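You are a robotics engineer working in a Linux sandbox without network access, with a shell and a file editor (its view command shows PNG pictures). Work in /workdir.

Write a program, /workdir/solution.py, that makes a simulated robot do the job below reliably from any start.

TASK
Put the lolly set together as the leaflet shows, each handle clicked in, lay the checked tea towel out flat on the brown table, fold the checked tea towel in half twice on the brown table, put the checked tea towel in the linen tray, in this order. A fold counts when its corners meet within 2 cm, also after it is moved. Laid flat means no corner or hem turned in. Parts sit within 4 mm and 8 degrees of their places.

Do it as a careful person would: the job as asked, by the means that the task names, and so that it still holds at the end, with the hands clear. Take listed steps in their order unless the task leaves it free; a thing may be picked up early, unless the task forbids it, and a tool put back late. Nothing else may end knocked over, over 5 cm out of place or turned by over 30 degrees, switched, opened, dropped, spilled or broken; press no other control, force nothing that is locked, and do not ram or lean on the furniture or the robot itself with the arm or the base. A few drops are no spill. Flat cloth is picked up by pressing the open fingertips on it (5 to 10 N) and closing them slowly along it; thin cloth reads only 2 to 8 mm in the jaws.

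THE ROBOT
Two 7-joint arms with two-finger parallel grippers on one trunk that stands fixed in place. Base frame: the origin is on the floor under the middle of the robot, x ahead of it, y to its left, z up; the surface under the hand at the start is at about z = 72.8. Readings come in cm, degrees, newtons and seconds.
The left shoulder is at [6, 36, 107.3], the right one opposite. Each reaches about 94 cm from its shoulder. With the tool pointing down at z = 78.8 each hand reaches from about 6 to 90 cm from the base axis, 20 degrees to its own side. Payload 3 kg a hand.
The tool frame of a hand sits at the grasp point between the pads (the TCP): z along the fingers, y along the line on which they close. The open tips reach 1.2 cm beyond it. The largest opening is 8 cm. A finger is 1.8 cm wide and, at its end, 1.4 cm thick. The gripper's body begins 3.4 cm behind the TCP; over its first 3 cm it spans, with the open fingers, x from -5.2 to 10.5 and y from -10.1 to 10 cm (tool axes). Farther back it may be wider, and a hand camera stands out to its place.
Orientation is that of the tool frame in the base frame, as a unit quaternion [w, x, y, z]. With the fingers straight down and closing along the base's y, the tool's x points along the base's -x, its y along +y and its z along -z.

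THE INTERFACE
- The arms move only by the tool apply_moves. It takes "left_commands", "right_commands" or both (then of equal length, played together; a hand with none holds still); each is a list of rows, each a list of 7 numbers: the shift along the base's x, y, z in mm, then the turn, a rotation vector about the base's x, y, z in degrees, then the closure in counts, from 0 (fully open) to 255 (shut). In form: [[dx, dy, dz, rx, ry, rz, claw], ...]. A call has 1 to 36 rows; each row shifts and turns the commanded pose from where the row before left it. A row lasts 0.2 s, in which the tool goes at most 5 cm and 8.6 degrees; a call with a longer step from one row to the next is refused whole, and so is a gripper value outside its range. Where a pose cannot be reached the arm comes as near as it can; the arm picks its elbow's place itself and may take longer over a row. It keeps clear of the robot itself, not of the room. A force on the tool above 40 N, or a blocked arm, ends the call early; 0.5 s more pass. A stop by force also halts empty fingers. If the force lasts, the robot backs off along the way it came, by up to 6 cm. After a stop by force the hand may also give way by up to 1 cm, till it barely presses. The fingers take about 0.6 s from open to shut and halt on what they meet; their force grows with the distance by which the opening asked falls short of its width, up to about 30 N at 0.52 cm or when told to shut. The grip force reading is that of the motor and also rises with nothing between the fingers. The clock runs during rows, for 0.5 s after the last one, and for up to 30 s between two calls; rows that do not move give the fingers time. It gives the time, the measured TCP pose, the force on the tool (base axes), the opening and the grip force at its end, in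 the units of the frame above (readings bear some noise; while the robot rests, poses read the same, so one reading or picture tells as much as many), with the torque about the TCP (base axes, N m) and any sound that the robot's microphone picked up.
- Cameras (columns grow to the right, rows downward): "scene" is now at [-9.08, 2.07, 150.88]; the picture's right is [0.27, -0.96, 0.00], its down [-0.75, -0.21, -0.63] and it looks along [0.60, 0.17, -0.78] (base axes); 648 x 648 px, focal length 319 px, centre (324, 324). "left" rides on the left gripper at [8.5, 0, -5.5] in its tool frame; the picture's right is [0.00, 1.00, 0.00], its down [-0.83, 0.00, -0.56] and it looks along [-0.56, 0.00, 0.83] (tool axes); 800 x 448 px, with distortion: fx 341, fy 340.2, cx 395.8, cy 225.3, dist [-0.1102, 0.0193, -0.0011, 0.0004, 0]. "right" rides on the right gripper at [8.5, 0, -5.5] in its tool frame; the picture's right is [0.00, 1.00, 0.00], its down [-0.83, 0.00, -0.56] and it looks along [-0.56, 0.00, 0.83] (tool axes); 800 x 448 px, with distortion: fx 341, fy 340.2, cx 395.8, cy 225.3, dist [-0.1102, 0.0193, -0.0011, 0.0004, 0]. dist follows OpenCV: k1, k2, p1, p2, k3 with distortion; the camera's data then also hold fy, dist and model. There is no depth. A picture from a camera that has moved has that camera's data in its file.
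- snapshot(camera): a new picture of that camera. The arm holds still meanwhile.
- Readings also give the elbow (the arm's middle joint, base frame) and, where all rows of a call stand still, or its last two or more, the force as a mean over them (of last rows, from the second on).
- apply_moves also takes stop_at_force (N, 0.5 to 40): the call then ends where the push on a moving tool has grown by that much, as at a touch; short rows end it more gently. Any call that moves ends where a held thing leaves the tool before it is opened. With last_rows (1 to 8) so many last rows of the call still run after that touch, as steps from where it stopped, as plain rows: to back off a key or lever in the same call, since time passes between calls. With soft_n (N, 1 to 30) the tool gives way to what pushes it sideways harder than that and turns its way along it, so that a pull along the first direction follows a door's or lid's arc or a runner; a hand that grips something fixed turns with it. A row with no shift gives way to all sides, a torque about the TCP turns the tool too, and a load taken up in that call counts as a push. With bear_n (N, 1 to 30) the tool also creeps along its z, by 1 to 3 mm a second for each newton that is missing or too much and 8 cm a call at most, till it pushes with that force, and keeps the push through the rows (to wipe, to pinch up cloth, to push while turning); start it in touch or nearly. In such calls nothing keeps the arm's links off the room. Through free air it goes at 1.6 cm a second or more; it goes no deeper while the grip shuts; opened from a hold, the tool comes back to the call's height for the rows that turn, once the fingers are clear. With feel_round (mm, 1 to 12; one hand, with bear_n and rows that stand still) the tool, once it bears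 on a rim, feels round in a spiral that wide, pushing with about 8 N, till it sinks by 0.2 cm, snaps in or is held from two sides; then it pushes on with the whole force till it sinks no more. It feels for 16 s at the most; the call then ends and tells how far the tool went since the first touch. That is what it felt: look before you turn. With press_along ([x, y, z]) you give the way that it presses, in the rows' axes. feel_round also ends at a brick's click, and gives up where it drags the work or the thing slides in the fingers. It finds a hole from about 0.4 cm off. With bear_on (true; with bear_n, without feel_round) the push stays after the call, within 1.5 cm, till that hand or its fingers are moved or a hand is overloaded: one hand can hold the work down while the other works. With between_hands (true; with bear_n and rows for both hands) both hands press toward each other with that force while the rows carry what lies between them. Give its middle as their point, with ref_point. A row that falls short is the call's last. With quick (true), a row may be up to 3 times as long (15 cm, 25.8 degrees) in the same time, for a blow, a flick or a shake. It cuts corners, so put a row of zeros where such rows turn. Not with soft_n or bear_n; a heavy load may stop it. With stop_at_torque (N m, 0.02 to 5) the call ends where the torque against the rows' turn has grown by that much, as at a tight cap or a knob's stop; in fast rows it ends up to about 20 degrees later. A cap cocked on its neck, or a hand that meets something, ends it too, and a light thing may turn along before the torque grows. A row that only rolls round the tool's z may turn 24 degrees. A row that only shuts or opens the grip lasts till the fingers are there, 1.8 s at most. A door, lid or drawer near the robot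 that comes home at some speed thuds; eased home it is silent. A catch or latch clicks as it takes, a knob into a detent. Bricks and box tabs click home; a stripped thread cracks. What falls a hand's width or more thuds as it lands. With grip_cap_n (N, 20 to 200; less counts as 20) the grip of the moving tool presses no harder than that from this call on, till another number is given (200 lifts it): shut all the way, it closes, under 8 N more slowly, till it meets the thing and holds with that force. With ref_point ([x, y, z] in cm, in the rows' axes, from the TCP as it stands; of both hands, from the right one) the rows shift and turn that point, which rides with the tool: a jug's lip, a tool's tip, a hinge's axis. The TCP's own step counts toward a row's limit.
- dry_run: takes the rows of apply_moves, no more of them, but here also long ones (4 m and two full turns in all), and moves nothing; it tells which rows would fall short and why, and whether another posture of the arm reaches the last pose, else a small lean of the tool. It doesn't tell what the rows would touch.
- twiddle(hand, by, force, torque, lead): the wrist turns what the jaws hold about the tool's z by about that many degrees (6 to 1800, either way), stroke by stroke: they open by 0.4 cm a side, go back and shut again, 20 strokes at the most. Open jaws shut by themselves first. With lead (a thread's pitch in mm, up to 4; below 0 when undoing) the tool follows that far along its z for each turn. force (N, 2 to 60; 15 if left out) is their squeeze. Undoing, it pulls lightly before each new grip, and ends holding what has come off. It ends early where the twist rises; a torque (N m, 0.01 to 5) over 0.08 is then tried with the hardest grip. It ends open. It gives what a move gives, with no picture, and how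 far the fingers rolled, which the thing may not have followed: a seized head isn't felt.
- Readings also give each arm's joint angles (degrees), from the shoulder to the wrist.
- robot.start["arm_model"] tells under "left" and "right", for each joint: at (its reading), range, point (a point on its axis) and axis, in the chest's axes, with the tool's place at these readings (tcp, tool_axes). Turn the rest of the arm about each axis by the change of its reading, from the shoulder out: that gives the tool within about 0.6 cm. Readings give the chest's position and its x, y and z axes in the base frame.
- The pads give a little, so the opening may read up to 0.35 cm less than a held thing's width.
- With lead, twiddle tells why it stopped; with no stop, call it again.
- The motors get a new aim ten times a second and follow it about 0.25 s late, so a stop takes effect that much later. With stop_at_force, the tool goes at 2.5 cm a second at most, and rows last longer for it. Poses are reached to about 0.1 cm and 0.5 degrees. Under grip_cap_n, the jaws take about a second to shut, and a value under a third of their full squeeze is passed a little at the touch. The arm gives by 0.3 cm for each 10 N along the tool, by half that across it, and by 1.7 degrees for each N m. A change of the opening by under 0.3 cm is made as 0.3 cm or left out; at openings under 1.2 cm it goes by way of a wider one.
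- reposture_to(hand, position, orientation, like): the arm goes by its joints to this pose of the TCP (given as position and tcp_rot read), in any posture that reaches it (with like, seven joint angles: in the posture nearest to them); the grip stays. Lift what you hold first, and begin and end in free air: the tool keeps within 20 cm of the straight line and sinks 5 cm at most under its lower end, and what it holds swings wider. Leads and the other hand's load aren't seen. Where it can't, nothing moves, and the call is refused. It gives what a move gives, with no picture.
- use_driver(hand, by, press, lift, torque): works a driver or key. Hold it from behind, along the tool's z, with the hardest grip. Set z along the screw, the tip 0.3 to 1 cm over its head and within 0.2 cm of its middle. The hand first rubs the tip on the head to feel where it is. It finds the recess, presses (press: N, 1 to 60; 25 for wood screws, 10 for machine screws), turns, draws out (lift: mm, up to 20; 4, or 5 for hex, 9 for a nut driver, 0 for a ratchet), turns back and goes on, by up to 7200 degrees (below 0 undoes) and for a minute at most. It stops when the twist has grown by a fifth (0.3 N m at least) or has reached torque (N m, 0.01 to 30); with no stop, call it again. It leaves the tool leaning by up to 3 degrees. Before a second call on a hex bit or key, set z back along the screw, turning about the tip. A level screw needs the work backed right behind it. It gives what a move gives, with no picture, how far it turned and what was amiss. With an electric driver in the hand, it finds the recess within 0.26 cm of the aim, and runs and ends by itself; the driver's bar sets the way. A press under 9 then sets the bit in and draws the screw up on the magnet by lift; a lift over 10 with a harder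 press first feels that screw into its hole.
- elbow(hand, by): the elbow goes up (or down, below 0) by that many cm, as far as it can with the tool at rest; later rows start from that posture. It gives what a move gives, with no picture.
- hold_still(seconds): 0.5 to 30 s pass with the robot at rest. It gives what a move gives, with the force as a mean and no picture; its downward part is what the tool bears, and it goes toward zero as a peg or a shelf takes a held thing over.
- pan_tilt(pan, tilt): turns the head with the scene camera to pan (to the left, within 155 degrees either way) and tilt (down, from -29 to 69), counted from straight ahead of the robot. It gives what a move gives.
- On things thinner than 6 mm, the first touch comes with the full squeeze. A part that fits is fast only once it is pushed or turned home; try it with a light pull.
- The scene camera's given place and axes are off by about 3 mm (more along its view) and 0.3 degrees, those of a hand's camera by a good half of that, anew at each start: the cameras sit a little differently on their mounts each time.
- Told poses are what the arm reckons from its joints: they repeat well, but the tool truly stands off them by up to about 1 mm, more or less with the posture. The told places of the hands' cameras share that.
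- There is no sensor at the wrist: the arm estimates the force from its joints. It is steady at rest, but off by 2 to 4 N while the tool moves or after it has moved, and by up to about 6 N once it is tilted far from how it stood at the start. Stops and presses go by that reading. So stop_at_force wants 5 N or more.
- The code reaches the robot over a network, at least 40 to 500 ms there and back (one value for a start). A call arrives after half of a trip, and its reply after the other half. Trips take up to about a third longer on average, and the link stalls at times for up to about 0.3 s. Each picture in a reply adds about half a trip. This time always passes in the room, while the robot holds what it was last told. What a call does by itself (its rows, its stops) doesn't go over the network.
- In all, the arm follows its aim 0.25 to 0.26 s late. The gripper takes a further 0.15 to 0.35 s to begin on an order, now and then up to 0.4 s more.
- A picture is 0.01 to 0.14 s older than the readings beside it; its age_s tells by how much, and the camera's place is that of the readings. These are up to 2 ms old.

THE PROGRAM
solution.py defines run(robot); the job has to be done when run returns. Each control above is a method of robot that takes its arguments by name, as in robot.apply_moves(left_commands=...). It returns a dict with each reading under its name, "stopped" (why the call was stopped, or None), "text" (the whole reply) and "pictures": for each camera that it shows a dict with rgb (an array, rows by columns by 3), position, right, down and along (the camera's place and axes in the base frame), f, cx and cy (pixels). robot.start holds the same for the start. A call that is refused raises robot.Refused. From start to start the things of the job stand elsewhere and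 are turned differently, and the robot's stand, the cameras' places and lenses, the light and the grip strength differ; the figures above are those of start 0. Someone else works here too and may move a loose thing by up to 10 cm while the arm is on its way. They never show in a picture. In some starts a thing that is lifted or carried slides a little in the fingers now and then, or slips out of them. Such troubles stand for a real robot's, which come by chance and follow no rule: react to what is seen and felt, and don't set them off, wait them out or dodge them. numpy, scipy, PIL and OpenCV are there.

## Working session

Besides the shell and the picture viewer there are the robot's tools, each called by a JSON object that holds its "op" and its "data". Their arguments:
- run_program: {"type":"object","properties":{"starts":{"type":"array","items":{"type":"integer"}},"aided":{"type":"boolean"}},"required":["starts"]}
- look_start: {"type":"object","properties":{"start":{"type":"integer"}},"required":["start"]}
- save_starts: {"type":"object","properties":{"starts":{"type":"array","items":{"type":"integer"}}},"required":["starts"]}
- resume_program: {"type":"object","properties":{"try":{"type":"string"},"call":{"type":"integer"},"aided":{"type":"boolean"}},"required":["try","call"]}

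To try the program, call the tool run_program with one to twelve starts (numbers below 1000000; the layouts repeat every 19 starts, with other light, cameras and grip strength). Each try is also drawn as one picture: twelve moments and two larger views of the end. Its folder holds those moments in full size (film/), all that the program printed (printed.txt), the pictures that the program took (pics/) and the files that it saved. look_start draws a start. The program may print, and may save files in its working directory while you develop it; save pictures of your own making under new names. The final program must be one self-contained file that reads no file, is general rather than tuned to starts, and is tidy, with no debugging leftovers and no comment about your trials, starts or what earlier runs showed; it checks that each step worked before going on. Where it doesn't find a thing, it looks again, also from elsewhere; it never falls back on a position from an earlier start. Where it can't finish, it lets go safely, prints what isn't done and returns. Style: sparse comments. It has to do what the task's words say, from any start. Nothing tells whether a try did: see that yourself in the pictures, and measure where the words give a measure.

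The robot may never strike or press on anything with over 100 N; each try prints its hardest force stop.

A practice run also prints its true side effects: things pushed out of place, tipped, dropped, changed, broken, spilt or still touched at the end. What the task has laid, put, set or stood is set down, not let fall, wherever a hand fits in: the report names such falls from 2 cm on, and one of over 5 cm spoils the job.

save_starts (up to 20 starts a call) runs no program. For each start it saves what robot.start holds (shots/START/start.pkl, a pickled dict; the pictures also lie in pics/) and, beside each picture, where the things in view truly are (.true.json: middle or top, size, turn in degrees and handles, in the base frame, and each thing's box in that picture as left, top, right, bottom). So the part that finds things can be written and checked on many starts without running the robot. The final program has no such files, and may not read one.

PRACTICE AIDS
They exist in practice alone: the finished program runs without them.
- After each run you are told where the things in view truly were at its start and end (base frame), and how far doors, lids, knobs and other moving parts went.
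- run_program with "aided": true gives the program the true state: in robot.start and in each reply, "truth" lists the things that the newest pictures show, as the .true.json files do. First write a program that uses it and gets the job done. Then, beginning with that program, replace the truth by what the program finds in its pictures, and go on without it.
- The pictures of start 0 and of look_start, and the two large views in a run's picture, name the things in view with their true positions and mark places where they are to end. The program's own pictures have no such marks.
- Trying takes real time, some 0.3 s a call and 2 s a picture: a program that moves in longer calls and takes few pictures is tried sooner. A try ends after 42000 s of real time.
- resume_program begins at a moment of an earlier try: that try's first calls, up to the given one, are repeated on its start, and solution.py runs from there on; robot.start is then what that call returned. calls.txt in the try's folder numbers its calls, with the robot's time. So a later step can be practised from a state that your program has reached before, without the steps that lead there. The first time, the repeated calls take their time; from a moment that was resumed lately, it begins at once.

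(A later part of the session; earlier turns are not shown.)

```bash
cd /workdir; cat src/18_room.py src/20_grasps.py
```

```text
class Room:
    """What stands where, and moves of the arms that keep clear of it."""

    def __init__(self, rig):
        self.rig = rig
        self.table = self.tray = self.leaflet = self.stand = self.block = None
        self.loose, self.seated, self.carried = [], {}, {}
        self.heap, self.felt = np.zeros((0, 3)), False

    @property
    def z(self):
        return TABLE_HEIGHT if self.table is None else self.table.pose[2, 3]

    def things(self, but=None):
        fixed = [self.tray, self.leaflet, self.stand, self.block]
        return [t for t in fixed + self.loose + list(self.seated.values()) if t is not None and t is not but]

    def obstacles(self, but=None):
        return np.vstack([np.zeros((1, 3))] + [t.skin for t in self.things(but)])

    def hand_room(self, parts, points):
        return min(clearance(parts, points), *(p.lowest - self.z for p in parts))

    def arm_room(self, hand, joints, points):
        balls = self.rig.arms[hand].balls(joints)[0]
        high = points[points[:, 2] > balls[:, 2].min() - ARM_RADIUS - 4]
        return norm(balls[:, None] - high).min(initial=balls[:, 2].min() - self.z) - ARM_RADIUS

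    def room_between(self, joints):
        """Distance from each arm to the other arm and hand."""
        balls = {h: self.rig.arms[h].balls(joints[h])[0] for h in HANDS}
        room = norm(balls["left"][:, None] - balls["right"]).min() - 2 * ARM_RADIUS
        for hand in HANDS:
            body = Thing(GRIPPER, self.rig.arms[hand].tool_at(joints[hand]))
            room = min(room, body.distance(balls[OTHER[hand]]).min() - ARM_RADIUS)
        return room

    def solids(self, hand, tool):
        parts = hand_parts(tool, self.rig.asked[hand])
        if hand in self.carried:
            shape, hold = self.carried[hand]
            parts.append(Thing(shape, tool @ inverse(hold)))
        return parts

    def raised(self, pose, level):
        return shifted(pose, max(0.0, self.z + level - pose[2, 3]) * Z)

    def ways(self, hand, start, goal):
        """Ways from one pose with its joints to another, which rise over what stands between.

        The tool turns as evenly turning joints would turn it. With a part in the hand, the ways that
        keep it low and far from the table's rim come first.
        """
        arm, relief, shares = self.rig.arms[hand], self.relief(), np.linspace(0, 1, 41)
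        poses = np.array(arm.path(start[1], goal[1], start[0], goal[0], shares))
        solids = self.solids(hand, np.eye(4))
        cloud = np.unique(skin_of(solids).round(), axis=0) @ poses[:, :3, :3].transpose(0, 2, 1)
        tracks, (a, b), found = [poses[:, :3, 3]], poses[[0, -1], :3, 3], []
        if hand in self.carried:
            for bulge, (early, late) in itertools.product((0, 7, -7, 14, -14, 21, -21), ((0, 1), (0, 0.5), (0.5, 1))):
                s = ramp(shares, early, late)[:, None]
                tracks.append(a + s * (b - a) + bulge * np.sin(np.pi * s) * unit(np.cross(b - a, Z)))
        for track, spare in itertools.product(tracks, (0, 8, 18)):
            points = track[:, None] + cloud
            lift = (self.z + relief(points) - points[..., 2]).max(1) + spare + 1.5 * (hand not in self.carried) * np.sin(np.pi * shares)
            lift = ndimage.maximum_filter1d(np.maximum(lift, 0), 3)
            track = track + (lift - 50 * np.abs(shares[:, None] - shares)).max(1, keepdims=True) * Z
            load = track + poses[:, :3, :3] @ solids[-1].middle
            risk = load[:, 2] + 0.7 * np.maximum(18 - self.rim_distance(load), 0)
            found.append((risk.max() + risk.mean() + 0.04 * norm(np.diff(load, axis=0)).sum() + 0.1 * spare, track))
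        steps = np.clip(np.arange(-4, len(shares) + 4), 0, len(shares) - 1)
        for _, track in sorted(found, key=lambda way: way[0]):
            way = poses[steps]
            way[:, :3, 3] = np.vstack([np.linspace(a, track[0], 5)[:-1], track, np.linspace(track[-1], b, 5)[1:]])
            joints, slack = arm.solve(way, start[1] + shares[steps, None] * (goal[1] - start[1]), 12)
            if slack.min() >= 0:
                yield way, joints

    def mutual_room(self, now, ways):
        room = 3.0
        for k in range(1, len(next(iter(ways.values()))[0]), 2):
            tools, joints = ({h: ways[h][part][k] if h in ways else now[h][part] for h in HANDS} for part in (0, 1))
            room = min(room, self.room_between(joints))
            if gap(*tools.values())[0] < 40:
                room = clearance(self.solids("left", tools["left"]), skin_of(self.solids("right", tools["right"])), room)
        return room

    def route(self, now, goals):
        """The first ways to the goals on which the arms have room, and that room."""
        points, chosen, least = self.obstacles(), {}, np.inf
        for hand in sorted(goals, key=lambda h: h not in self.carried):
            best = -np.inf, None
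            for way in itertools.islice(self.ways(hand, now[hand], goals[hand]), 30):
                room = min(self.arm_room(hand, joints, points) + 1.0 * (k < 6 or k > 42) for k, joints in enumerate(way[1]))
                if room > best[0] and len(chosen) + 1 == len(goals):
                    room = min(room, self.mutual_room(now, {**chosen, hand: way}))
                if room > best[0] + 0.2:
                    best = room, way
                if room > 1.2:
                    break
            if best[1] is None:
                return best
            least, chosen[hand] = min(least, best[0]), best[1]
        return least, chosen

    def travel(self, goals, seeds=None):
        """Takes the hands to their goals, one after the other if need be."""
        rig, best, stops = self.rig, (-np.inf, []), {}
        for hand, goal in goals.items():
            (joints,), (slack,) = rig.arms[hand].solve(goal, (seeds or {}).get(hand))
            if slack < 0:
                raise Failure(f"a goal is out of the {hand} arm's reach")
            if not rig.is_at(hand, goal, 0.2):
                stops[hand] = goal, joints
        homes = {h: (self.home(h), rig.arms[h].solve(self.home(h))[0][0]) for h in stops if h not in self.carried}
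        orders = [[stops] if stops else []]
        if len(stops) == 2:
            orders += [[{a: stops[a]}, {b: stops[b]}] for a, b in OTHER.items()]
            orders += [[{b: homes[b]}, {a: stops[a]}, {b: stops[b]}] for a, b in OTHER.items() if b in homes]
        elif homes:
            orders.append([homes, stops])
        for order in orders:
            now, legs, room = {h: (rig.pose(h), rig.joints(h)) for h in HANDS}, [], np.inf
            for leg in order:
                free, ways = self.route(now, leg)
                now, legs, room = {**now, **leg}, legs + [ways], min(room, free)
            if room > best[0] + 0.3:
                best = room, legs
            if room > 1.0:
                break
        log("travel", list(goals), round(best[0], 1), [list(w) for w in best[1]]) if best[0] < 1.2 or len(best[1]) > 1 else 0  #D
        if best[0] < 0.3:
            raise Failure("there is no clear way for the arms")
        for ways in best[1]:
            [log("    high", h, *(round(f([self.solids(h, t)[-1].middle[2] - self.z for t in ways[h][0]]), 1) for f in (np.mean, np.max))) for h in ways if h in self.carried]  #D
            self.check(rig.swing(ways, 2.5 if set(ways) & set(self.carried) else 4.6), {h: way[0][-1] for h, way in ways.items()})

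    def go(self, goals, **options):
        if not all(self.rig.is_at(h, goal, 0.05) for h, goal in goals.items()):
            stopped = self.rig.move_both(goals, **options)
            if not stopped and not all(self.rig.is_at(h, goal, 0.3) for h, goal in goals.items()):
                stopped = self.rig.move_both(goals)
            self.check(stopped, goals)

    def check(self, stopped, goals):
        if stopped:
            raise Failure(f"a move was stopped: {stopped}")
        if not all(self.rig.is_at(h, goal, 0.6) for h, goal in goals.items()):
            log(self.rig.state["text"])  #D
            raise Failure("a hand did not get to its goal")

    def home(self, hand):
        return down([42, 50 * SIDE[hand], self.z + 48], 0, 20)

    def park(self, hands=HANDS):
        self.travel({h: self.home(h) for h in hands})

    def vantage(self, hand, target, distance, yaw, lean=-12):
        """The reachable pose nearest to the wished one from which a hand's camera looks at the target."""
        poses, costs = [], []
        for turn, tilt, scale in itertools.product((0, 20, -20, 45, -45), (0, 12, -12, 24, -24, 40), (1, 0.8, 1.2)):
            tool = down((0, 0, 0), yaw + turn, lean + tilt)
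            camera = tool @ self.rig.mounts[hand]
            poses.append(shifted(tool, target - scale * distance * camera[:3, 2] - camera[:3, 3]))
            costs.append(abs(turn) + abs(tilt) + 60 * abs(scale - 1))
        joints, slack = self.rig.arms[hand].solve(poses)
        points = self.obstacles()
        for k in np.argsort(costs + 2 * np.maximum(22 - slack, 0)):
            if slack[k] > 3 and min(self.hand_room(hand_parts(poses[k], OPEN), points),
                                    self.arm_room(hand, joints[k], points)) > 2.5:
                return poses[k]
        return None

    def look_at(self, hand, target, distance, yaws, lean=-12):
        pictures = []
        for yaw in yaws:
            pose = self.vantage(hand, target, distance, yaw, lean)
            if pose is not None:
                self.travel({hand: pose})
                pictures.append(self.rig.look(hand))
        return pictures

    def ease(self, hand, wished, joints):
        """The pose, with its joints, that keeps the fingertips at the wished place and turns the tool as little as it must."""
        arm, point = self.rig.arms[hand], wished[:3, 3]
        hinge = np.cross(point - arm.shoulder, Z)
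        turns = np.array(list(itertools.product((0, 12, 25, 40, 55, 70, -15), (0, 25, -25, 55, -55, 95, -95, 140, -140))))
        poses = [backed(frame(point, rot(hinge, tilt) @ rot(Z, spin) @ wished[:3, :3]), TIP) for tilt, spin in turns]
        poses = [shifted(p, max(0.0, point[2] - min(f.lowest for f in fingers(p, 1.0))) * Z) for p in poses]
        found, slack = arm.solve(poses, joints)
        costs = np.abs(turns) @ [1, 0.5] + 2 * np.maximum(20 - slack, 0) + np.maximum(np.abs(found - joints).max(1) - 110, 0)
        points = self.obstacles()
        for k in np.argsort(costs):
            if slack[k] > 3 and min(clearance(hand_parts(poses[k], 1.0), points), self.arm_room(hand, found[k], points)) > 0.3:
                return poses[k], found[k]
        raise Failure(f"a place is out of the {hand} arm's reach")

    def hidden(self, picture):
        """Pixels in which the robot or a thing hides the table."""
        rig, things = self.rig, hiders(picture, self.things(self.tray))
        arms = np.zeros((picture.height, picture.width), np.uint8)
        for hand in set(HANDS) - {picture.camera}:
            things += hand_parts(rig.pose(hand), rig.opening(hand))
            for ball in rig.arms[hand].balls(rig.joints(hand))[0]:
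                Thing(BALL, frame(ball)).draw(picture, arms)
        return shadow(picture, things, 3) | (arms > 0)

    def towel_site(self, but=()):
        """The best place for the open towel, its long side across, and the room round it."""
        sites = np.array([frame((x, y, 0), rot(Z, turn)) for turn, x, y in
                          itertools.product(range(-9, 10, 3), np.arange(19, 27, 0.5), range(-8, 22))])
        corners = np.array([(1, 1, 0), (1, -1, 0), (-1, -1, 0), (-1, 1, 0)]) * [SHORT / 2, LONG / 2, 0]
        rim = np.linspace(corners, np.roll(corners, 1, 0), 24, endpoint=False).reshape(-1, 3)
        local = rim @ sites[:, :3, :3].transpose(0, 2, 1) + sites[:, None, :3, 3]
        points = apply(self.table.pose, local) + 0.5 * Z
        free = np.min([t.distance(points).min(1) for t in self.things() if t not in but], 0)
        reach = np.max([norm(points[:, k] - self.rig.arms[h].shoulder) for k, h in enumerate(HANDS)], 0)
        k = np.argmin(np.maximum(5 - free, 0) ** 2 + np.maximum(4.5 - local[..., 0].min(1), 0) ** 2 + 0.1 * reach)
        return self.table.pose @ sites[k], free[k]

    def calibrate_cameras(self):
        pictures = {h: [] for h in HANDS}
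        for width in (5.0, 1.5):
            self.rig.grip(HANDS, width)
            for hand in HANDS:
                pictures[hand].append(self.rig.look(hand))
        for hand in HANDS:
            error, share = calibrate_mount(pictures[hand])
            log("mount", error[:3, 3], share)  #D
            if share > 0.4:
                self.rig.mount_errors[hand] = error

    def find_furniture(self):
        for pan, tilt in ((0, 45), (15, 40), (-15, 50)):
            self.rig.turn_head(pan, tilt)
            picture = self.rig.look("scene")
            self.table = self.table or find_table(picture, self.z)
            if self.table:
                self.tray = self.tray or find_tray(picture, self.table)
                self.leaflet = self.leaflet or find_leaflet(picture, self.table)
                self.heap = find_heap(picture, self.table)
            if self.tray and self.leaflet:
                return
        if self.table is None:
            raise Failure("the table was not found")

    def feel_table(self, pictures):
        """Finds the table's height by a touch where the pictures show it bare."""
        plan, rig = Plan(self.table.pose, (-12, 48), (-70, 10), 0.5), self.rig
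        bare = np.max([plan.lay(p, colour_map(p, "brown")) for p in pictures], 0) > 0.5
        spots, rim, free = self.free_spots((40, 68), (-60, 10))
        taken = plan.points[morph(~bare, cv2.MORPH_OPEN, 1) & (self.table.distance(plan.points - 1.5 * Z) < -1)]
        free = np.minimum(free, cKDTree(taken).query(spots)[0])
        touch = down(spots[np.argmax(np.minimum(free, 3 * rim))] + TIP * Z)
        points, rig.asked["right"] = np.vstack([self.obstacles(), taken + 6 * Z]), 1.5
        touch = max((touch @ frame(R=rot(Z, yaw)) for yaw in (0, 30, -30, 60, -60, 90)),
                    key=lambda tool: clearance(hand_parts(tool, 1.5), points))
        self.travel({"right": shifted(touch, 16 * Z)})
        rig.move("right", shifted(touch, 2.5 * Z), speed=0.5, stop_at_force=8)
        if not rig.probe("right", shifted(touch, -2.5 * Z), 0.2, 6) or not rig.is_at("right", touch, 2.4):
            raise Failure("the table is not where it was seen")
        rise, self.felt = (rig.place("right")[2] - touch[2, 3]) * Z, True
        for thing in [self.table] + self.things():
            thing.pose = shifted(thing.pose, rise)
        self.go({"right": shifted(touch, 16 * Z)})

    def rim_distance(self, points):
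        local = apply(inverse(self.table.pose), points)
        return np.min([local[:, 0], 70 - local[:, 0], 64 - np.abs(local[:, 1])], 0)

    def free_spots(self, xs, ys):
        """Places on the table and the distance of each from its rim and from the nearest thing."""
        spots = Plan(frame(self.z * Z), xs, ys, 2.0).points.reshape(-1, 3)
        taken = cKDTree(np.vstack([self.obstacles(), self.heap])[:, :2])
        return spots, self.rim_distance(spots), taken.query(spots[:, :2])[0]

    def relief(self):
        """A function that tells how high over the table a hand has to keep at given points."""
        plan = Plan(frame(), (0, 140), (-130, 130), 1.0)
        heights = np.full(plan.points.shape[:2], 2.0, np.float32)
        points = np.vstack([self.obstacles() + 2 * Z, self.heap + 1.5 * Z])
        columns, rows = np.clip(plan.cells(points).round().astype(int), 0, (139, 259)).T
        np.maximum.at(heights, (rows, columns), points[:, 2] - self.z)
        heights = cv2.dilate(heights, disc(2))
        return lambda places: sample(heights, plan.cells(places), cv2.INTER_NEAREST)


# ---------------------------------------------------------------- ways to hold the parts

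class Grasp:
    """The tool's pose in a part's frame, the width between the jaws, and how much it is disliked."""

    def __init__(self, pose, width, cost, skew=0.0):
        self.pose, self.width, self.cost = pose, width, cost
        self.span = (width + 1.8 * abs(np.sin(np.radians(skew)))) / np.cos(np.radians(skew))
        self.opening = min(self.span + 2 * JAW_ROOM, OPEN)


def grasps(shape, spot, approach, closing, width, tilts=(0,), cost=0.0, skews=(0,)):
    """All grasps that put the middle of the pads on `spot`, with the camera on either side."""
    found = []
    for tilt, skew, side, turn in itertools.product(tilts, skews, (1, -1), symmetries(shape)):
        jaws = rot(approach, skew) @ closing
        along = rot(jaws, tilt) @ approach
        pose = turn @ backed(aim(spot, along, side * np.cross(jaws, along)), 0.3)
        found.append(Grasp(pose, width, cost + (abs(abs(tilt) - abs(tilts[0])) + abs(skew)) / 100, skew))
    return found


def all_round(shape, spot, closing, width):
    return [g for tilt in range(0, 360, 20) for g in grasps(shape, spot, rot(closing, tilt) @ Z, closing, width, cost=0.5)]


def symmetries(shape):
    return [frame(R=rot(Z, turn)) for turn in range(0, 360, 20 if shape is FUNNEL else 180)]


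FAN = (0, 15, -15, 30, -30)
PICKS = {
    MOULD: (grasps(MOULD, (0, 0, 2.0), Z, X, 2.0, (0, 15, 30, 45))
            + grasps(MOULD, (0, 0, 2.0), Z, Y, 4.0, (0, 15, 30, 45), 0.1)
            + grasps(MOULD, (0, 0, 2.2), X, Y, 4.0, FAN, 0.2)
            + grasps(MOULD, (0, 0, 6.8), X, Y, 4.7, FAN, 0.3)
            + grasps(MOULD, (0, -1.2, 2.6), Y, X, 2.0, FAN, 0.2)
            + grasps(MOULD, (0, 0, 6.9), -Z, X, 2.7, (0, 15, 30))
            + grasps(MOULD, (0, 0, 6.9), -Z, Y, 4.7, (0, 15, 30), 0.1)),
    HANDLE: (grasps(HANDLE, (-0.3, 0, 7.1), X, Y, 2.2, FAN + (45, 58))
             + grasps(HANDLE, (-0.3, 0, 5.25), X, Y, 4.64, FAN + (45, 58), 0.15)
             + grasps(HANDLE, (0, 0, 2.2), X, Y, 1.0, FAN + (40,), 0.5)
             + grasps(HANDLE, (0, -0.3, 7.1), Y, X, 0.9, FAN)),
    FUNNEL: (grasps(FUNNEL, (0, 0, 4.1), Z, X, 4.25, (40, 46))
             + grasps(FUNNEL, (0, 0, 1.0), Z, X, 1.1, (45, 25), 0.4)
             + grasps(FUNNEL, (0, 0, 4.9), Y, X, 4.25, (0, 20, -20, -40), 0.1)),
}
SHIFTS = {
    MOULD: (PICKS[MOULD] + grasps(MOULD, (0, 0, 1.2), Z, X, 2.0, (0, 20, 40), 0.2, (25, -25))
            + [g for spot, closing, width in (((0, 0, 2.2), Y, 4.0), ((0, 0, 4.6), Y, 4.0), ((0.6, 0, 6.8), Y, 4.7),
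                                              ((0, 1.2, 2.2), X, 2.0), ((0, 1.2, 4.6), X, 2.0), ((0, 1.6, 6.8), X, 2.7))
               for g in all_round(MOULD, spot, closing, width)]),
    HANDLE: (PICKS[HANDLE] + grasps(HANDLE, (0, 0, 1.6), X, Y, 1.0, FAN, 0.3, (30, -30))
             + grasps(HANDLE, (-1.75, 0, 5.24), X, Z, 0.3, FAN, 0.8, (0, 25, -25))
             + [g for z, closing, width in ((7.3, X, 0.9), (7.3, Y, 2.2), (5.25, X, 2.66), (5.25, Y, 4.64), (1.8, X, 0.3))
                for g in all_round(HANDLE, (0, 0, z), closing, width)]),
    FUNNEL: PICKS[FUNNEL] + all_round(FUNNEL, (0, 0, 0.9), X, 1.1) + all_round(FUNNEL, (0, 0, 4.9), X, 4.25),
    STAND: (grasps(STAND, (7.5, 0, 3.3), -Z, Y, 7.2, (38, 44, 50, 56, 62))
            + grasps(STAND, (0, 5.9, 2.4), -Z, -X, 2.8, (50, 56, 62), 0.3)[::2]),
}
RELAYS = {
    MOULD: (grasps(MOULD, (0, -1.0, 4.5), Y, X, 2.0, (0, 10, -10))
            + grasps(MOULD, (0, -0.7, 2.6), Y, X, 2.0, (30, 60), 0.1)),
    HANDLE: (grasps(HANDLE, (0, 0, 2.2), Y, X, 0.3, (25, 10, 50, 70))
             + grasps(HANDLE, (-0.5, 0, 5.1), X, Y, 4.64, (-30, -45), 0.4)),
    FUNNEL: (grasps(FUNNEL, (0, 0, 1.1), Y, X, 1.1, (15, 5, 40, 65))
             + grasps(FUNNEL, (0, -0.2, 4.7), Y, X, 4.25, (45,), 0.4)),
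}
SETTINGS = {
    MOULD: grasps(MOULD, (0, 0, 6.9), -Z, X, 2.7) + grasps(MOULD, (0, 0, 6.9), -Z, Y, 4.7, cost=0.4),
    HANDLE: grasps(HANDLE, (0, 0, 6.5), -Z, X, 0.9) + grasps(HANDLE, (0, 0, 6.5), -Z, Y, 2.2, cost=0.4),
    FUNNEL: [g for g in grasps(FUNNEL, (0, 0, 5.0), -Z, X, 4.25, (14,)) if g.pose[2, 0] < 0],
}


def hand_gap(first, first_width, second, second_width):
    """Least room between two hands on one part, each coming and going with its jaws a little open."""
    room = 2.0
    for still, held, moving, width in ((first, first_width, second, second_width),
                                       (second, second_width, first, first_width)):
        points = skin_of(hand_parts(moving, width + 2 * JAW_ROOM))
        room = clearance(hand_parts(still, held), np.vstack([points, points - 1.5 * moving[:3, 2]]), room)
    return room
```

```bash
cd /workdir; cat src/22_lolly.py | head -420
```

```text
# ---------------------------------------------------------------- the lolly set

class Assembly:
    """The right hand picks each part, the left holds it while the right takes it anew, the right sets it in."""

    def __init__(self, room):
        self.room, self.rig = room, room.rig

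    def run(self):
        for _ in range(14):
            try:
                pictures = self.survey()
                if self.straighten(pictures):
                    continue
                if len(self.room.seated) == len(SEATS) and not self.make_room():
                    return
                for index in range(len(SEATS)):
                    if index not in self.room.seated:
                        self.fill(index)
            except Failure as trouble:
                print(f"Lolly set: {trouble}; looking again.")
                log("TROUBLE", trouble)  #D
                self.recover()
        raise Failure("the lolly set is not complete")

    def seat(self, index):
        return self.room.stand.pose @ SEATS[index][1]

    def survey(self):
        room, pictures = self.room, []
        for across, distance, yaws in ((-31, 50, (45, 0, -45)), (-8, 46, (60, 15)), (-45, 42, (20, -25)), (-31, 40, (75, -70))):
            pictures += room.look_at("right", apply(room.table.pose, [24, across, 0]), distance, yaws)
            if not room.felt:
                room.feel_table(pictures)
            self.take_stock(pictures)
            log("stock", list(room.seated), " ".join(f"{t.shape.name[0]}{np.round(t.middle[:2], 1)}{angle_between(t.pose[:3, 2], Z):.0f}{'L' * t.leaning}" for t in [room.stand, room.block] + room.loose if t), room.z)  #D
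            dump(room, f"room{CALLS[0]}.pkl")  #D
            if room.stand and len(room.loose) + len(room.seated) == len(SEATS):
                break
        if room.stand is None:
            raise Failure("the lolly stand was not found")
        return pictures

    def take_stock(self, pictures):
        room = self.room
        if room.stand and fit(room.stand, [(p, hiders(p, room.things())) for p in pictures], (0.6, 0.6, 0, 0, 0, 3)) < 0.6:
            room.stand = None
        room.block, room.loose, room.seated = None, [], {}
        room.stand = room.stand or find(STAND, pictures, room.table, room.things())
        if room.stand is None:
            return
        room.stand.pose[2, 3] = room.z
        room.block = find(BLOCK, pictures, room.table, room.things())
        expected = [Thing(shape, self.seat(k)) for k, (shape, _) in enumerate(SEATS)]
        for index in reversed(range(len(SEATS))):
            if coverage(expected[index], pictures, room.things()) > 0.55:
                room.seated[index] = expected[index]
        for index in reversed(range(len(SEATS))):
            part = None if index in room.seated else find(SEATS[index][0], pictures, room.table, room.things())
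            if part:
                room.loose.append(part)

    def straighten(self, pictures):
        """Sets a mould upright that leans in its hole; tells whether there was one."""
        room, rig = self.room, self.rig
        for index, part in room.seated.items():
            if part.shape is HANDLE or part.shape is MOULD and index + 3 not in room.seated:
                seen = Thing(part.shape, part.pose)
                fit(seen, [(p, hiders(p, room.things(part))) for p in pictures], (0, 0, 0, 5, 8, 0),
                    frame(at_height(part.middle, room.z + 4), part.pose[:3, :3]), (8, 5, 3))
                log("  lean", index, gap(seen.pose, part.pose)[1])  #D
                grasp = SETTINGS[part.shape][0]
                setting = self.setting_pose(index, grasp.pose, grasp.width + 1.6)
                if gap(seen.pose, part.pose)[1] > 5.5 and setting:
                    rig.asked["right"] = grasp.width + (3.6 if part.shape is HANDLE else 2.2)
                    room.travel({"right": shifted(setting[0], 6 * Z)}, {"right": setting[1]})
                    if rig.probe("right", shifted(setting[0], 0.3 * Z), 0.5, 8):
                        raise Failure(f"the fingers met something on the way to a {part.shape.name}")
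                    rig.grip("right", grasp.opening)
                    self.close_on("right", part, grasp)
                    self.let_go("right", 1.0)
                    return True
        return False

    def make_room(self):
        """Slides the finished set aside if it stands where the towel is to lie; tells whether it did."""
        room, rig, stand = self.room, self.rig, self.room.stand
        load = [stand, *room.seated.values()]
        sheet = Thing(SHEET, room.towel_site(load)[0])
        rim = stand.skin[np.abs(STAND.skin[:, 2] - 1) < 0.45]
        now = sheet.distance(rim).min()
        log("room", now)  #D
        if now > 9:
            return False
        others = [t for t in room.things() if t not in load]
        points, moves = skin_of(others), []
        for x, y, turn in itertools.product(range(-20, 21, 2), range(-30, 1, 2), (0, 12, -12, 24, -24)):
            pose = frame(stand.pose[:3, 3] + [x, y, 0], rot(Z, turn) @ stand.pose[:3, :3])
            there = apply(pose @ inverse(stand.pose), rim)
            free = min(sheet.distance(there).min(), 12)
            if free > now + 2 and room.rim_distance(there).min() > 2.5:
                moves.append((np.hypot(x, y) + abs(turn) / 5 - 4 * free, pose))
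        plans = sorted((plan for g in SHIFTS[STAND] for plan in self.pick_plans("right", stand, [g])), key=lambda plan: plan[0])
        for _, pose in sorted(moves, key=lambda move: move[0]):
            steps = [blend(stand.pose, pose, share) @ inverse(stand.pose) for share in np.linspace(0.1, 1, 10)]
            if min(clearance(others, apply(step, rim)) for step in steps) < min(1.2, clearance(others, rim)):
                continue
            for plan in plans:
                tools = [step @ stand.pose @ plan[3].pose for step in steps]
                joints, slack = rig.arms["right"].solve(tools + [backed(tools[-1], 9)], plan[4])
                if slack.min() > 6 and all(min(clearance(hand_parts(t, OPEN), points), room.arm_room("right", q, points)) > 0.6
                                           for t, q in zip(tools, joints)):
                    self.take(*plan[1:])
                    goal = pose @ room.carried["right"][1]
                    del room.carried["right"]
                    log("slide stand", stand.middle, pose[:3, 3], gap(pose, stand.pose))  #D
                    rig.move("right", [shifted(rig.pose("right"), 0.1 * Z), shifted(goal, 0.1 * Z)], speed=0.8, turn=2.0)
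                    self.let_go("right", 1.4)
                    room.go({"right": room.raised(rig.pose("right"), 20)})
                    return True
        return False

    def fill(self, index):
        shape = SEATS[index][0]
        settings = [g for g in SETTINGS[shape] if self.setting_pose(index, g.pose, g.width)]
        if not settings:
            raise Failure(f"the place of a {shape.name} is out of reach")
        relays = [Grasp(r.pose, r.width, r.cost + self.next_grasp(r, settings)[0]) for r in RELAYS[shape]]
        parts = [part for part in self.room.loose if part.shape is shape]
        plans = [plan for part in parts for plan in self.pick_plans("right", part, PICKS[shape], relays)]
        if min((plan[0] for plan in plans), default=np.inf) > 1.0 + 0.5 * (shape is not HANDLE):
            shifts = [plan for part in parts for hand in HANDS for plan in self.pick_plans(hand, part, SHIFTS[shape])]
            if not shifts:
                raise Failure(f"no {shape.name} is within reach")
            self.pick(*min(shifts, key=lambda plan: plan[0])[1:])
            raise Failure(f"a {shape.name} has to be put down where there is more room")
        log("fill", index, "cost", min(plans, key=lambda plan: plan[0])[0])  #D
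        self.pick(*min(plans, key=lambda plan: plan[0])[1:])
        self.hand_over("right", relays)
        self.hand_over("left", settings)
        self.insert(index)

    @staticmethod
    def next_grasp(held, choices):
        """The best grasp for the second hand beside the first, with its cost."""
        best = (np.inf, None)
        for grasp in sorted(choices, key=lambda g: g.cost):
            if grasp.cost >= best[0]:
                break
            cost = grasp.cost + tightness(hand_gap(held.pose, held.width, grasp.pose, grasp.width), 1.0)
            if cost < best[0]:
                best = cost, grasp
        return best

    def pick_plans(self, hand, part, choices, relays=None):
        room, arm = self.room, self.rig.arms[hand]
        picks = [g for g in choices if (part.pose @ g.pose)[2, 2] < (-0.6 if relays else -0.45)]
        tools = [self.pick_pose(part, g) for g in picks]
        if not picks:
            return []
        joints, slack = arm.solve(tools)
        slack = np.minimum(slack, arm.solve([backed(t, 10) for t in tools], joints)[1])
        points, plans = room.obstacles(part), []
        costs = [g.cost + max(20 - s, 0) / 30 for g, s in zip(picks, slack)]
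        for k in np.argsort(costs):
            if slack[k] < 4 or any(plan[0] <= costs[k] for plan in plans):
                continue
            parts = [p for back in (0, 3, 6, 10) for p in hand_parts(backed(tools[k], back), picks[k].opening)]
            free = min(clearance(parts, points), parts[2].lowest - room.z, room.arm_room(hand, joints[k], points))
            if gap(tools[k], part.pose @ picks[k].pose)[0] > 0.9 or free > 0 and clearance(parts, part.skin) < 0.15:
                continue
            cost = costs[k] + tightness(free, 1.2) + 0.5 * (clearance(parts, room.heap) < 0)
            if np.isfinite(cost) and relays:
                cost += self.next_grasp(picks[k], relays)[0]
            if np.isfinite(cost):
                plans.append((cost, hand, part, picks[k], joints[k]))
        return plans

    def pick_pose(self, part, grasp):
        tool = part.pose @ grasp.pose
        lowest = min(f.lowest for f in fingers(tool, grasp.opening))
        return shifted(tool, max(0.0, self.room.z + 0.15 - lowest) * Z)

    def take(self, hand, part, grasp, joints):
        room, rig = self.room, self.rig
        log("  pick", hand, part.middle, grasp.pose[:3, 3], grasp.pose[:3, 2], grasp.width)  #D
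        rig.asked[hand] = grasp.opening
        room.travel({hand: backed(self.pick_pose(part, grasp), 10), OTHER[hand]: room.home(OTHER[hand])}, {hand: joints})
        planned = part.middle
        for back in (2.5, 0.0):
            picture = rig.look(hand)
            share = fit(part, [(picture, hiders(picture, room.things()))],
                        (0.4, 0.4, 0.2, 5, 5, 5) if part.leaning else (0.6, 0.6, 0.03, 0, 0, 6), reaches=(14, 8, 4, 3))
            log("  pick look", round(share, 2), part.middle - planned)  #D
            if share < 0.45 or norm(planned - part.middle) > 0.9:
                raise Failure(f"a {part.shape.name} is not where it was")
            tool = backed(self.pick_pose(part, grasp), back)
            rig.probe(hand, tool, 0.5, 8)
            if not rig.is_at(hand, tool, 0.4):
                raise Failure(f"the fingers met something on the way to a {part.shape.name}")
        self.close_on(hand, part, grasp)

    def pick(self, hand, part, grasp, joints):
        self.take(hand, part, grasp, joints)
        self.room.loose.remove(part)
        self.room.go({hand: shifted(self.rig.pose(hand), 2 * Z)}, speed=1.0)

    def close_on(self, hand, part, grasp):
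        width = self.rig.grip(hand, 0.0)
        log("  closed", hand, width, grasp.width, self.rig.force(hand))  #D
        if not max(grasp.width - 0.5, 0.05) < width < grasp.span + 0.4:
            self.rig.grip(hand, grasp.opening)
            raise Failure(f"the {hand} hand did not get hold of a {part.shape.name}")
        self.room.carried[hand] = part.shape, inverse(part.pose) @ self.rig.pose(hand)

    def watch(self, hand, pictures):
        """Finds how the part truly sits in the hand, where it may have slid or turned."""
        room, rig = self.room, self.rig
        shape, hold = room.carried[hand]
        tool = pictures[0].tool
        views = [(p, hiders(p, room.things()) + hand_parts(rig.pose(OTHER[p.camera]), rig.opening(OTHER[p.camera])))
                 for p in pictures]
        note('watch', hand=hand, shape=shape.name, hold=hold, n=len(pictures), poses={h: rig.pose(h) for h in HANDS}, openings={h: rig.opening(h) for h in HANDS}, things=[(t.shape.name, t.pose) for t in room.things()])  #D
        best, top = None, 0.0
        slides = [(0, 0, 0)] + list(itertools.product((0, 0.7, -0.7), (0, 0.7, -0.5), (0, 18, -18)))[1:]
        for x, z, turn in slides:
            part = Thing(shape, tool @ twist([x, 0, z, 0, turn, 0]) @ inverse(hold))
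            share = fit(part, views, (0.3, 0.08, 0.3, 1.5, 6, 1.5), tool, (14, 8, 5, 3), shape is MOULD)
            if share > top + 0.08:
                best, top = part, share
            if top > 0.72:
                break
        if top < 0.4:
            raise Failure(f"the {shape.name} is not to be seen in the {hand} hand")
        slip = inverse(tool) @ best.pose @ hold  #D
        log("  watch", hand, round(top, 2), slip[:3, 3], rotvec(slip[:3, :3]), (x, z, turn))  #D
        room.carried[hand] = shape, inverse(best.pose) @ tool
        return best

    def meeting(self, giver, shape, holds):
        """A pose of the part, low over the middle of the table, at which both hands reach their holds with ease."""
        room, rig = self.room, self.rig
        spots, rim, free = room.free_spots((44, 78), (-26, 24))
        ground = (0.45 * np.maximum(20 - rim, 0) + 0.35 * np.maximum(8 - free, 0) + 0.05 * norm(spots[:, :2] - [56, 0])
                  + 0.05 * norm((spots - rig.place(giver))[:, :2]))
        left, right = holds["left"][:3, 2], holds["right"][:3, 2]
        level = aim((0, 0, 0), -Z, Y)[:3, :3] @ aim((0, 0, 0), right + left + 1e-3, right - left)[:3, :3].T
        body = skin_of([p for h in HANDS for back in (0, 5, 10) for p in hand_parts(backed(holds[h], back), 5.0)])
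        body = 1.5 * np.unique(np.round((np.vstack([body, shape.skin]) - shape.middle) / 1.5), axis=0)
        relief, poses, costs = room.relief(), [], []
        for yaw, pitch, roll in itertools.product((0, 20, -20, 40, -40), (0, 18, -18, 36), (0, 15, -15)):
            R = rot(Z, yaw) @ rot(Y, -pitch) @ rot(X, roll) @ level
            low = (body @ R.T)[body @ R[2] < 9]
            heights = (relief(spots[:, None] + low) - low[:, 2]).max(1)
            here = ground + heights + 0.02 * (abs(yaw) + abs(pitch) + abs(roll))
            for _ in range(5):
                k = here.argmin()
                poses.append(frame(spots[k] + heights[k] * Z - R @ shape.middle, R))
                costs.append(here[k])
                here[norm(spots - spots[k]) < 9] = np.inf
        costs, joints = np.array(costs), {}
        for hand in HANDS:
            tools = [pose @ holds[hand] for pose in poses]
            joints[hand], slack = rig.arms[hand].solve(tools)
            slack = np.minimum(slack, rig.arms[hand].solve([backed(t, 13) for t in tools], joints[hand])[1])
            costs += np.where(slack < 8, np.inf, 0.3 * np.maximum(22 - slack, 0))
            costs += 0.01 * np.abs(joints[hand] - rig.joints(hand)).max(1)
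        points = room.obstacles()
        for k in np.argsort(costs)[:np.isfinite(costs).sum()]:
            chosen = {h: joints[h][k] for h in HANDS}
            if min(room.room_between(chosen), *(room.arm_room(h, chosen[h], points) for h in HANDS)) > 2:
                return poses[k], chosen
        raise Failure("the hands find no place to meet")

    def hand_over(self, giver, choices):
        room, rig, taker = self.room, self.rig, OTHER[giver]
        shape, hold = room.carried[giver]
        _, grasp = self.next_grasp(Grasp(hold, rig.opening(giver), 0), choices)
        if grasp is None:
            raise Failure(f"the {shape.name} leaves no room for the {taker} hand")
        pose, joints = self.meeting(giver, shape, {giver: hold, taker: grasp.pose})
        log("  meet", giver, round(_, 2), apply(pose, shape.middle) - room.z * Z, "rim", round(room.rim_distance(pose[None, :3, 3])[0]), grasp.pose[:3, 3], grasp.pose[:3, 2])  #D
        rig.asked[taker] = grasp.opening
        room.travel({giver: pose @ hold, taker: backed(pose @ grasp.pose, 13)}, joints)
        room.go({taker: backed(pose @ grasp.pose, 6)}, speed=2.0)
        part = self.watch(giver, [rig.look(giver), rig.look(taker)])
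        tool = part.pose @ grasp.pose
        if hand_gap(rig.pose(giver), rig.opening(giver), tool, grasp.width) < 0.05:
            raise Failure(f"the {shape.name} has slid too far in the {giver} hand")
        room.go({taker: backed(tool, 2)}, speed=2.0, settle=0)
        if rig.probe(taker, tool, 0.5, 8) and not rig.is_at(taker, tool, 0.3):
            raise Failure(f"the {taker} hand met something on the way to the {shape.name}")
        self.close_on(taker, part, grasp)
        rig.grip(giver, rig.opening(giver) + 2 * JAW_ROOM)
        del room.carried[giver]
        room.go({giver: backed(rig.pose(giver), 13)}, speed=2.5)

    def setting_pose(self, index, hold, width):
        """The easiest tool pose, with its joints, that puts a part held in this way in its seat."""
        room, arm = self.room, self.rig.arms["right"]
        tools = [self.seat(index) @ turn @ hold for turn in symmetries(SEATS[index][0])]
        joints, slack = arm.solve(tools)
        slack = np.minimum(slack, arm.solve([shifted(t, 9 * Z) for t in tools], joints)[1])
        points, costs = room.obstacles(room.seated.get(index)), []
        for tool, q, s in zip(tools, joints, slack):
            free = min(room.hand_room(hand_parts(tool, width + 1.0), points), room.arm_room("right", q, points))
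            costs.append(np.inf if s < 3 else tightness(free, 0.8) + max(25 - s, 0) / 20
                         + np.abs(q - self.rig.joints("right")).max() / 600)
        k = int(np.argmin(costs))
        return (tools[k], joints[k]) if np.isfinite(costs[k]) else None

    def follow_stand(self, picture, others):
        room, before = self.room, self.room.stand.pose
        views = [(picture, hiders(picture, room.things() + others))]
        share = fit(room.stand, views, (0.4, 0.4, 0, 0, 0, 2), reaches=(12, 6, 4, 3))
        log("  stand", round(share, 2), room.stand.pose[:3, 3] - before[:3, 3], gap(room.stand.pose, before)[1])  #D
        if share < 0.45:
            raise Failure("the stand is not where it was")
        for index, part in room.seated.items():
            part.pose = self.seat(index)

    def insert(self, index):
        room, rig = self.room, self.rig
        shape, hold = room.carried["right"]
        setting = self.setting_pose(index, hold, rig.opening("right"))
        if setting is None:
            raise Failure(f"the {shape.name} cannot be set in as it is held")
        turn = inverse(self.seat(index)) @ setting[0] @ inverse(hold)

        def goal(height):
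            return shifted(self.seat(index) @ turn @ room.carried["right"][1], height * Z)

        room.travel({"right": goal(DEPTHS[shape] + 2.2), "left": room.home("left")}, {"right": setting[1]})
        for height in (DEPTHS[shape] + 0.9, DEPTHS[shape] + 0.4):
            picture = rig.look("right")
            self.follow_stand(picture, [self.watch("right", [picture])])
            room.go({"right": goal(height)}, speed=1.0)
        blocked = rig.probe("right", goal(0.4), 0.5, 8) and not rig.is_at("right", goal(0.4), 0.6)
        log("  in", rig.place("right") - goal(0)[:3, 3], rig.force("right"), blocked)  #D
        if blocked:
            rig.send({"right": [rig.row("right")] * 2}, bear_n=8, feel_round=5, press_along=[0, 0, -1])
            log("  felt", rig.place("right") - goal(0)[:3, 3], extra(rig))  #D
            if rig.place("right")[2] > goal(DEPTHS[shape] - 1.2)[2, 3]:
                raise Failure(f"the {shape.name} does not go into its place")
        if shape is HANDLE:
            self.click(goal(-2.4))
        else:
            rig.probe("right", goal(-1.0), 0.12, 7)
        log("  home", rig.place("right") - goal(0)[:3, 3], rig.force("right"), extra(rig)[:12])  #D
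        if abs(rig.place("right")[2] - goal(0)[2, 3]) > 0.55:
            raise Failure(f"the {shape.name} does not sit in its place")
        self.let_go("right", 1.0)
        room.seated[index] = Thing(shape, self.seat(index))

    def click(self, beyond):
        for force in (28, 36):
            self.rig.move("right", beyond, speed=0.12, stop_at_force=force)
            if self.rig.heard("snap", "click"):
                return
        raise Failure("a handle did not click in")

    def let_go(self, hand, by):
        self.rig.grip(hand, min(self.rig.opening(hand) + by, OPEN))
        self.room.carried.pop(hand, None)
        self.room.go({hand: backed(self.rig.pose(hand), 9)}, speed=2.0)

    def put_down(self, hand):
        """Sets the part in a hand on a free place of the table, as nearly at rest as the hold allows."""
        room, rig = self.room, self.rig
        shape, hold = room.carried[hand]
        stances = []
        for rest, turn, share in itertools.product(shape.rests, symmetries(shape), np.linspace(0, 1, 7)):
            tool = rest @ turn @ hold
            tilt = share * angle_between(tool[:3, 2], -Z)
            tool = frame(R=rot(np.cross(tool[:3, 2], -Z), tilt)) @ tool
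            part = Thing(shape, tool @ inverse(hold))
            tool = shifted(tool, -at_height(part.middle, part.lowest))
            *tips, body = hand_parts(tool, rig.opening(hand) + 1.0)
            if min(body.lowest - 0.8, *(tip.lowest + 0.3 for tip in tips)) > 0 and tool[2, 2] < -0.45:
                stances.append((tilt + 20 * tool[2, 2], tool))
        stance = min(stances, key=lambda s: s[0], default=(0, down(TIP * Z)))[1]
        spots, rim, free = room.free_spots((38, 70), (-58, 12))
        worth = np.minimum(free, 13) + np.minimum(rim, 9) - 0.05 * norm(spots[:, :2] - [52, -25])
        worth -= np.maximum(norm((spots - rig.arms[hand].shoulder)[:, :2]) - 70, 0)
        tools = [frame(spot, rot(Z, yaw)) @ stance for spot in spots[np.argsort(-worth)[:60:4]] for yaw in range(0, 360, 20)]
        joints, slack = rig.arms[hand].solve(tools)
        points = room.obstacles()
        costs = np.array([tightness(clearance(hand_parts(t, OPEN), points), 3.0) for t in tools]) + np.arange(len(tools)) / 200
        for k in np.argsort(costs + np.maximum(25 - slack, 0) / 20):
            if slack[k] > 4 and np.isfinite(costs[k]) and room.arm_room(hand, joints[k], points) > 1:
                room.travel({hand: shifted(tools[k], 3 * Z), OTHER[hand]: room.home(OTHER[hand])}, {hand: joints[k]})
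                rig.probe(hand, shifted(tools[k], -1.0 * Z), 0.3, 6)
                log("  put down", hand, tools[k][:3, 3], rig.place(hand), tools[k][:3, 2])  #D
                return self.let_go(hand, 4.0)
        raise Failure(f"there is no room to put the {shape.name} down")

    def recover(self):
        room, rig = self.room, self.rig
        rig.rest()
        holders = [hand for hand in room.carried if rig.opening(hand) > 0.06][:1]
        room.carried = {hand: room.carried[hand] for hand in holders}
        for hand in set(HANDS) - set(holders):
            if rig.asked[hand] == 0:
                rig.grip(hand, rig.opening(hand) + 2 * JAW_ROOM)
            rig.move(hand, backed(rig.pose(hand), 8), speed=2.0)
        for hand in holders:
            if room.hand_room(room.solids(hand, rig.pose(hand)), room.obstacles()) < 1:
                rig.move(hand, shifted(rig.pose(hand), 5 * Z), speed=1.5)
            self.put_down(hand)
        room.park()
        room.find_furniture()


def tightness(room, enough):
    return np.inf if room < 0.12 else 2 * max(1 - room / enough, 0) ** 2
```

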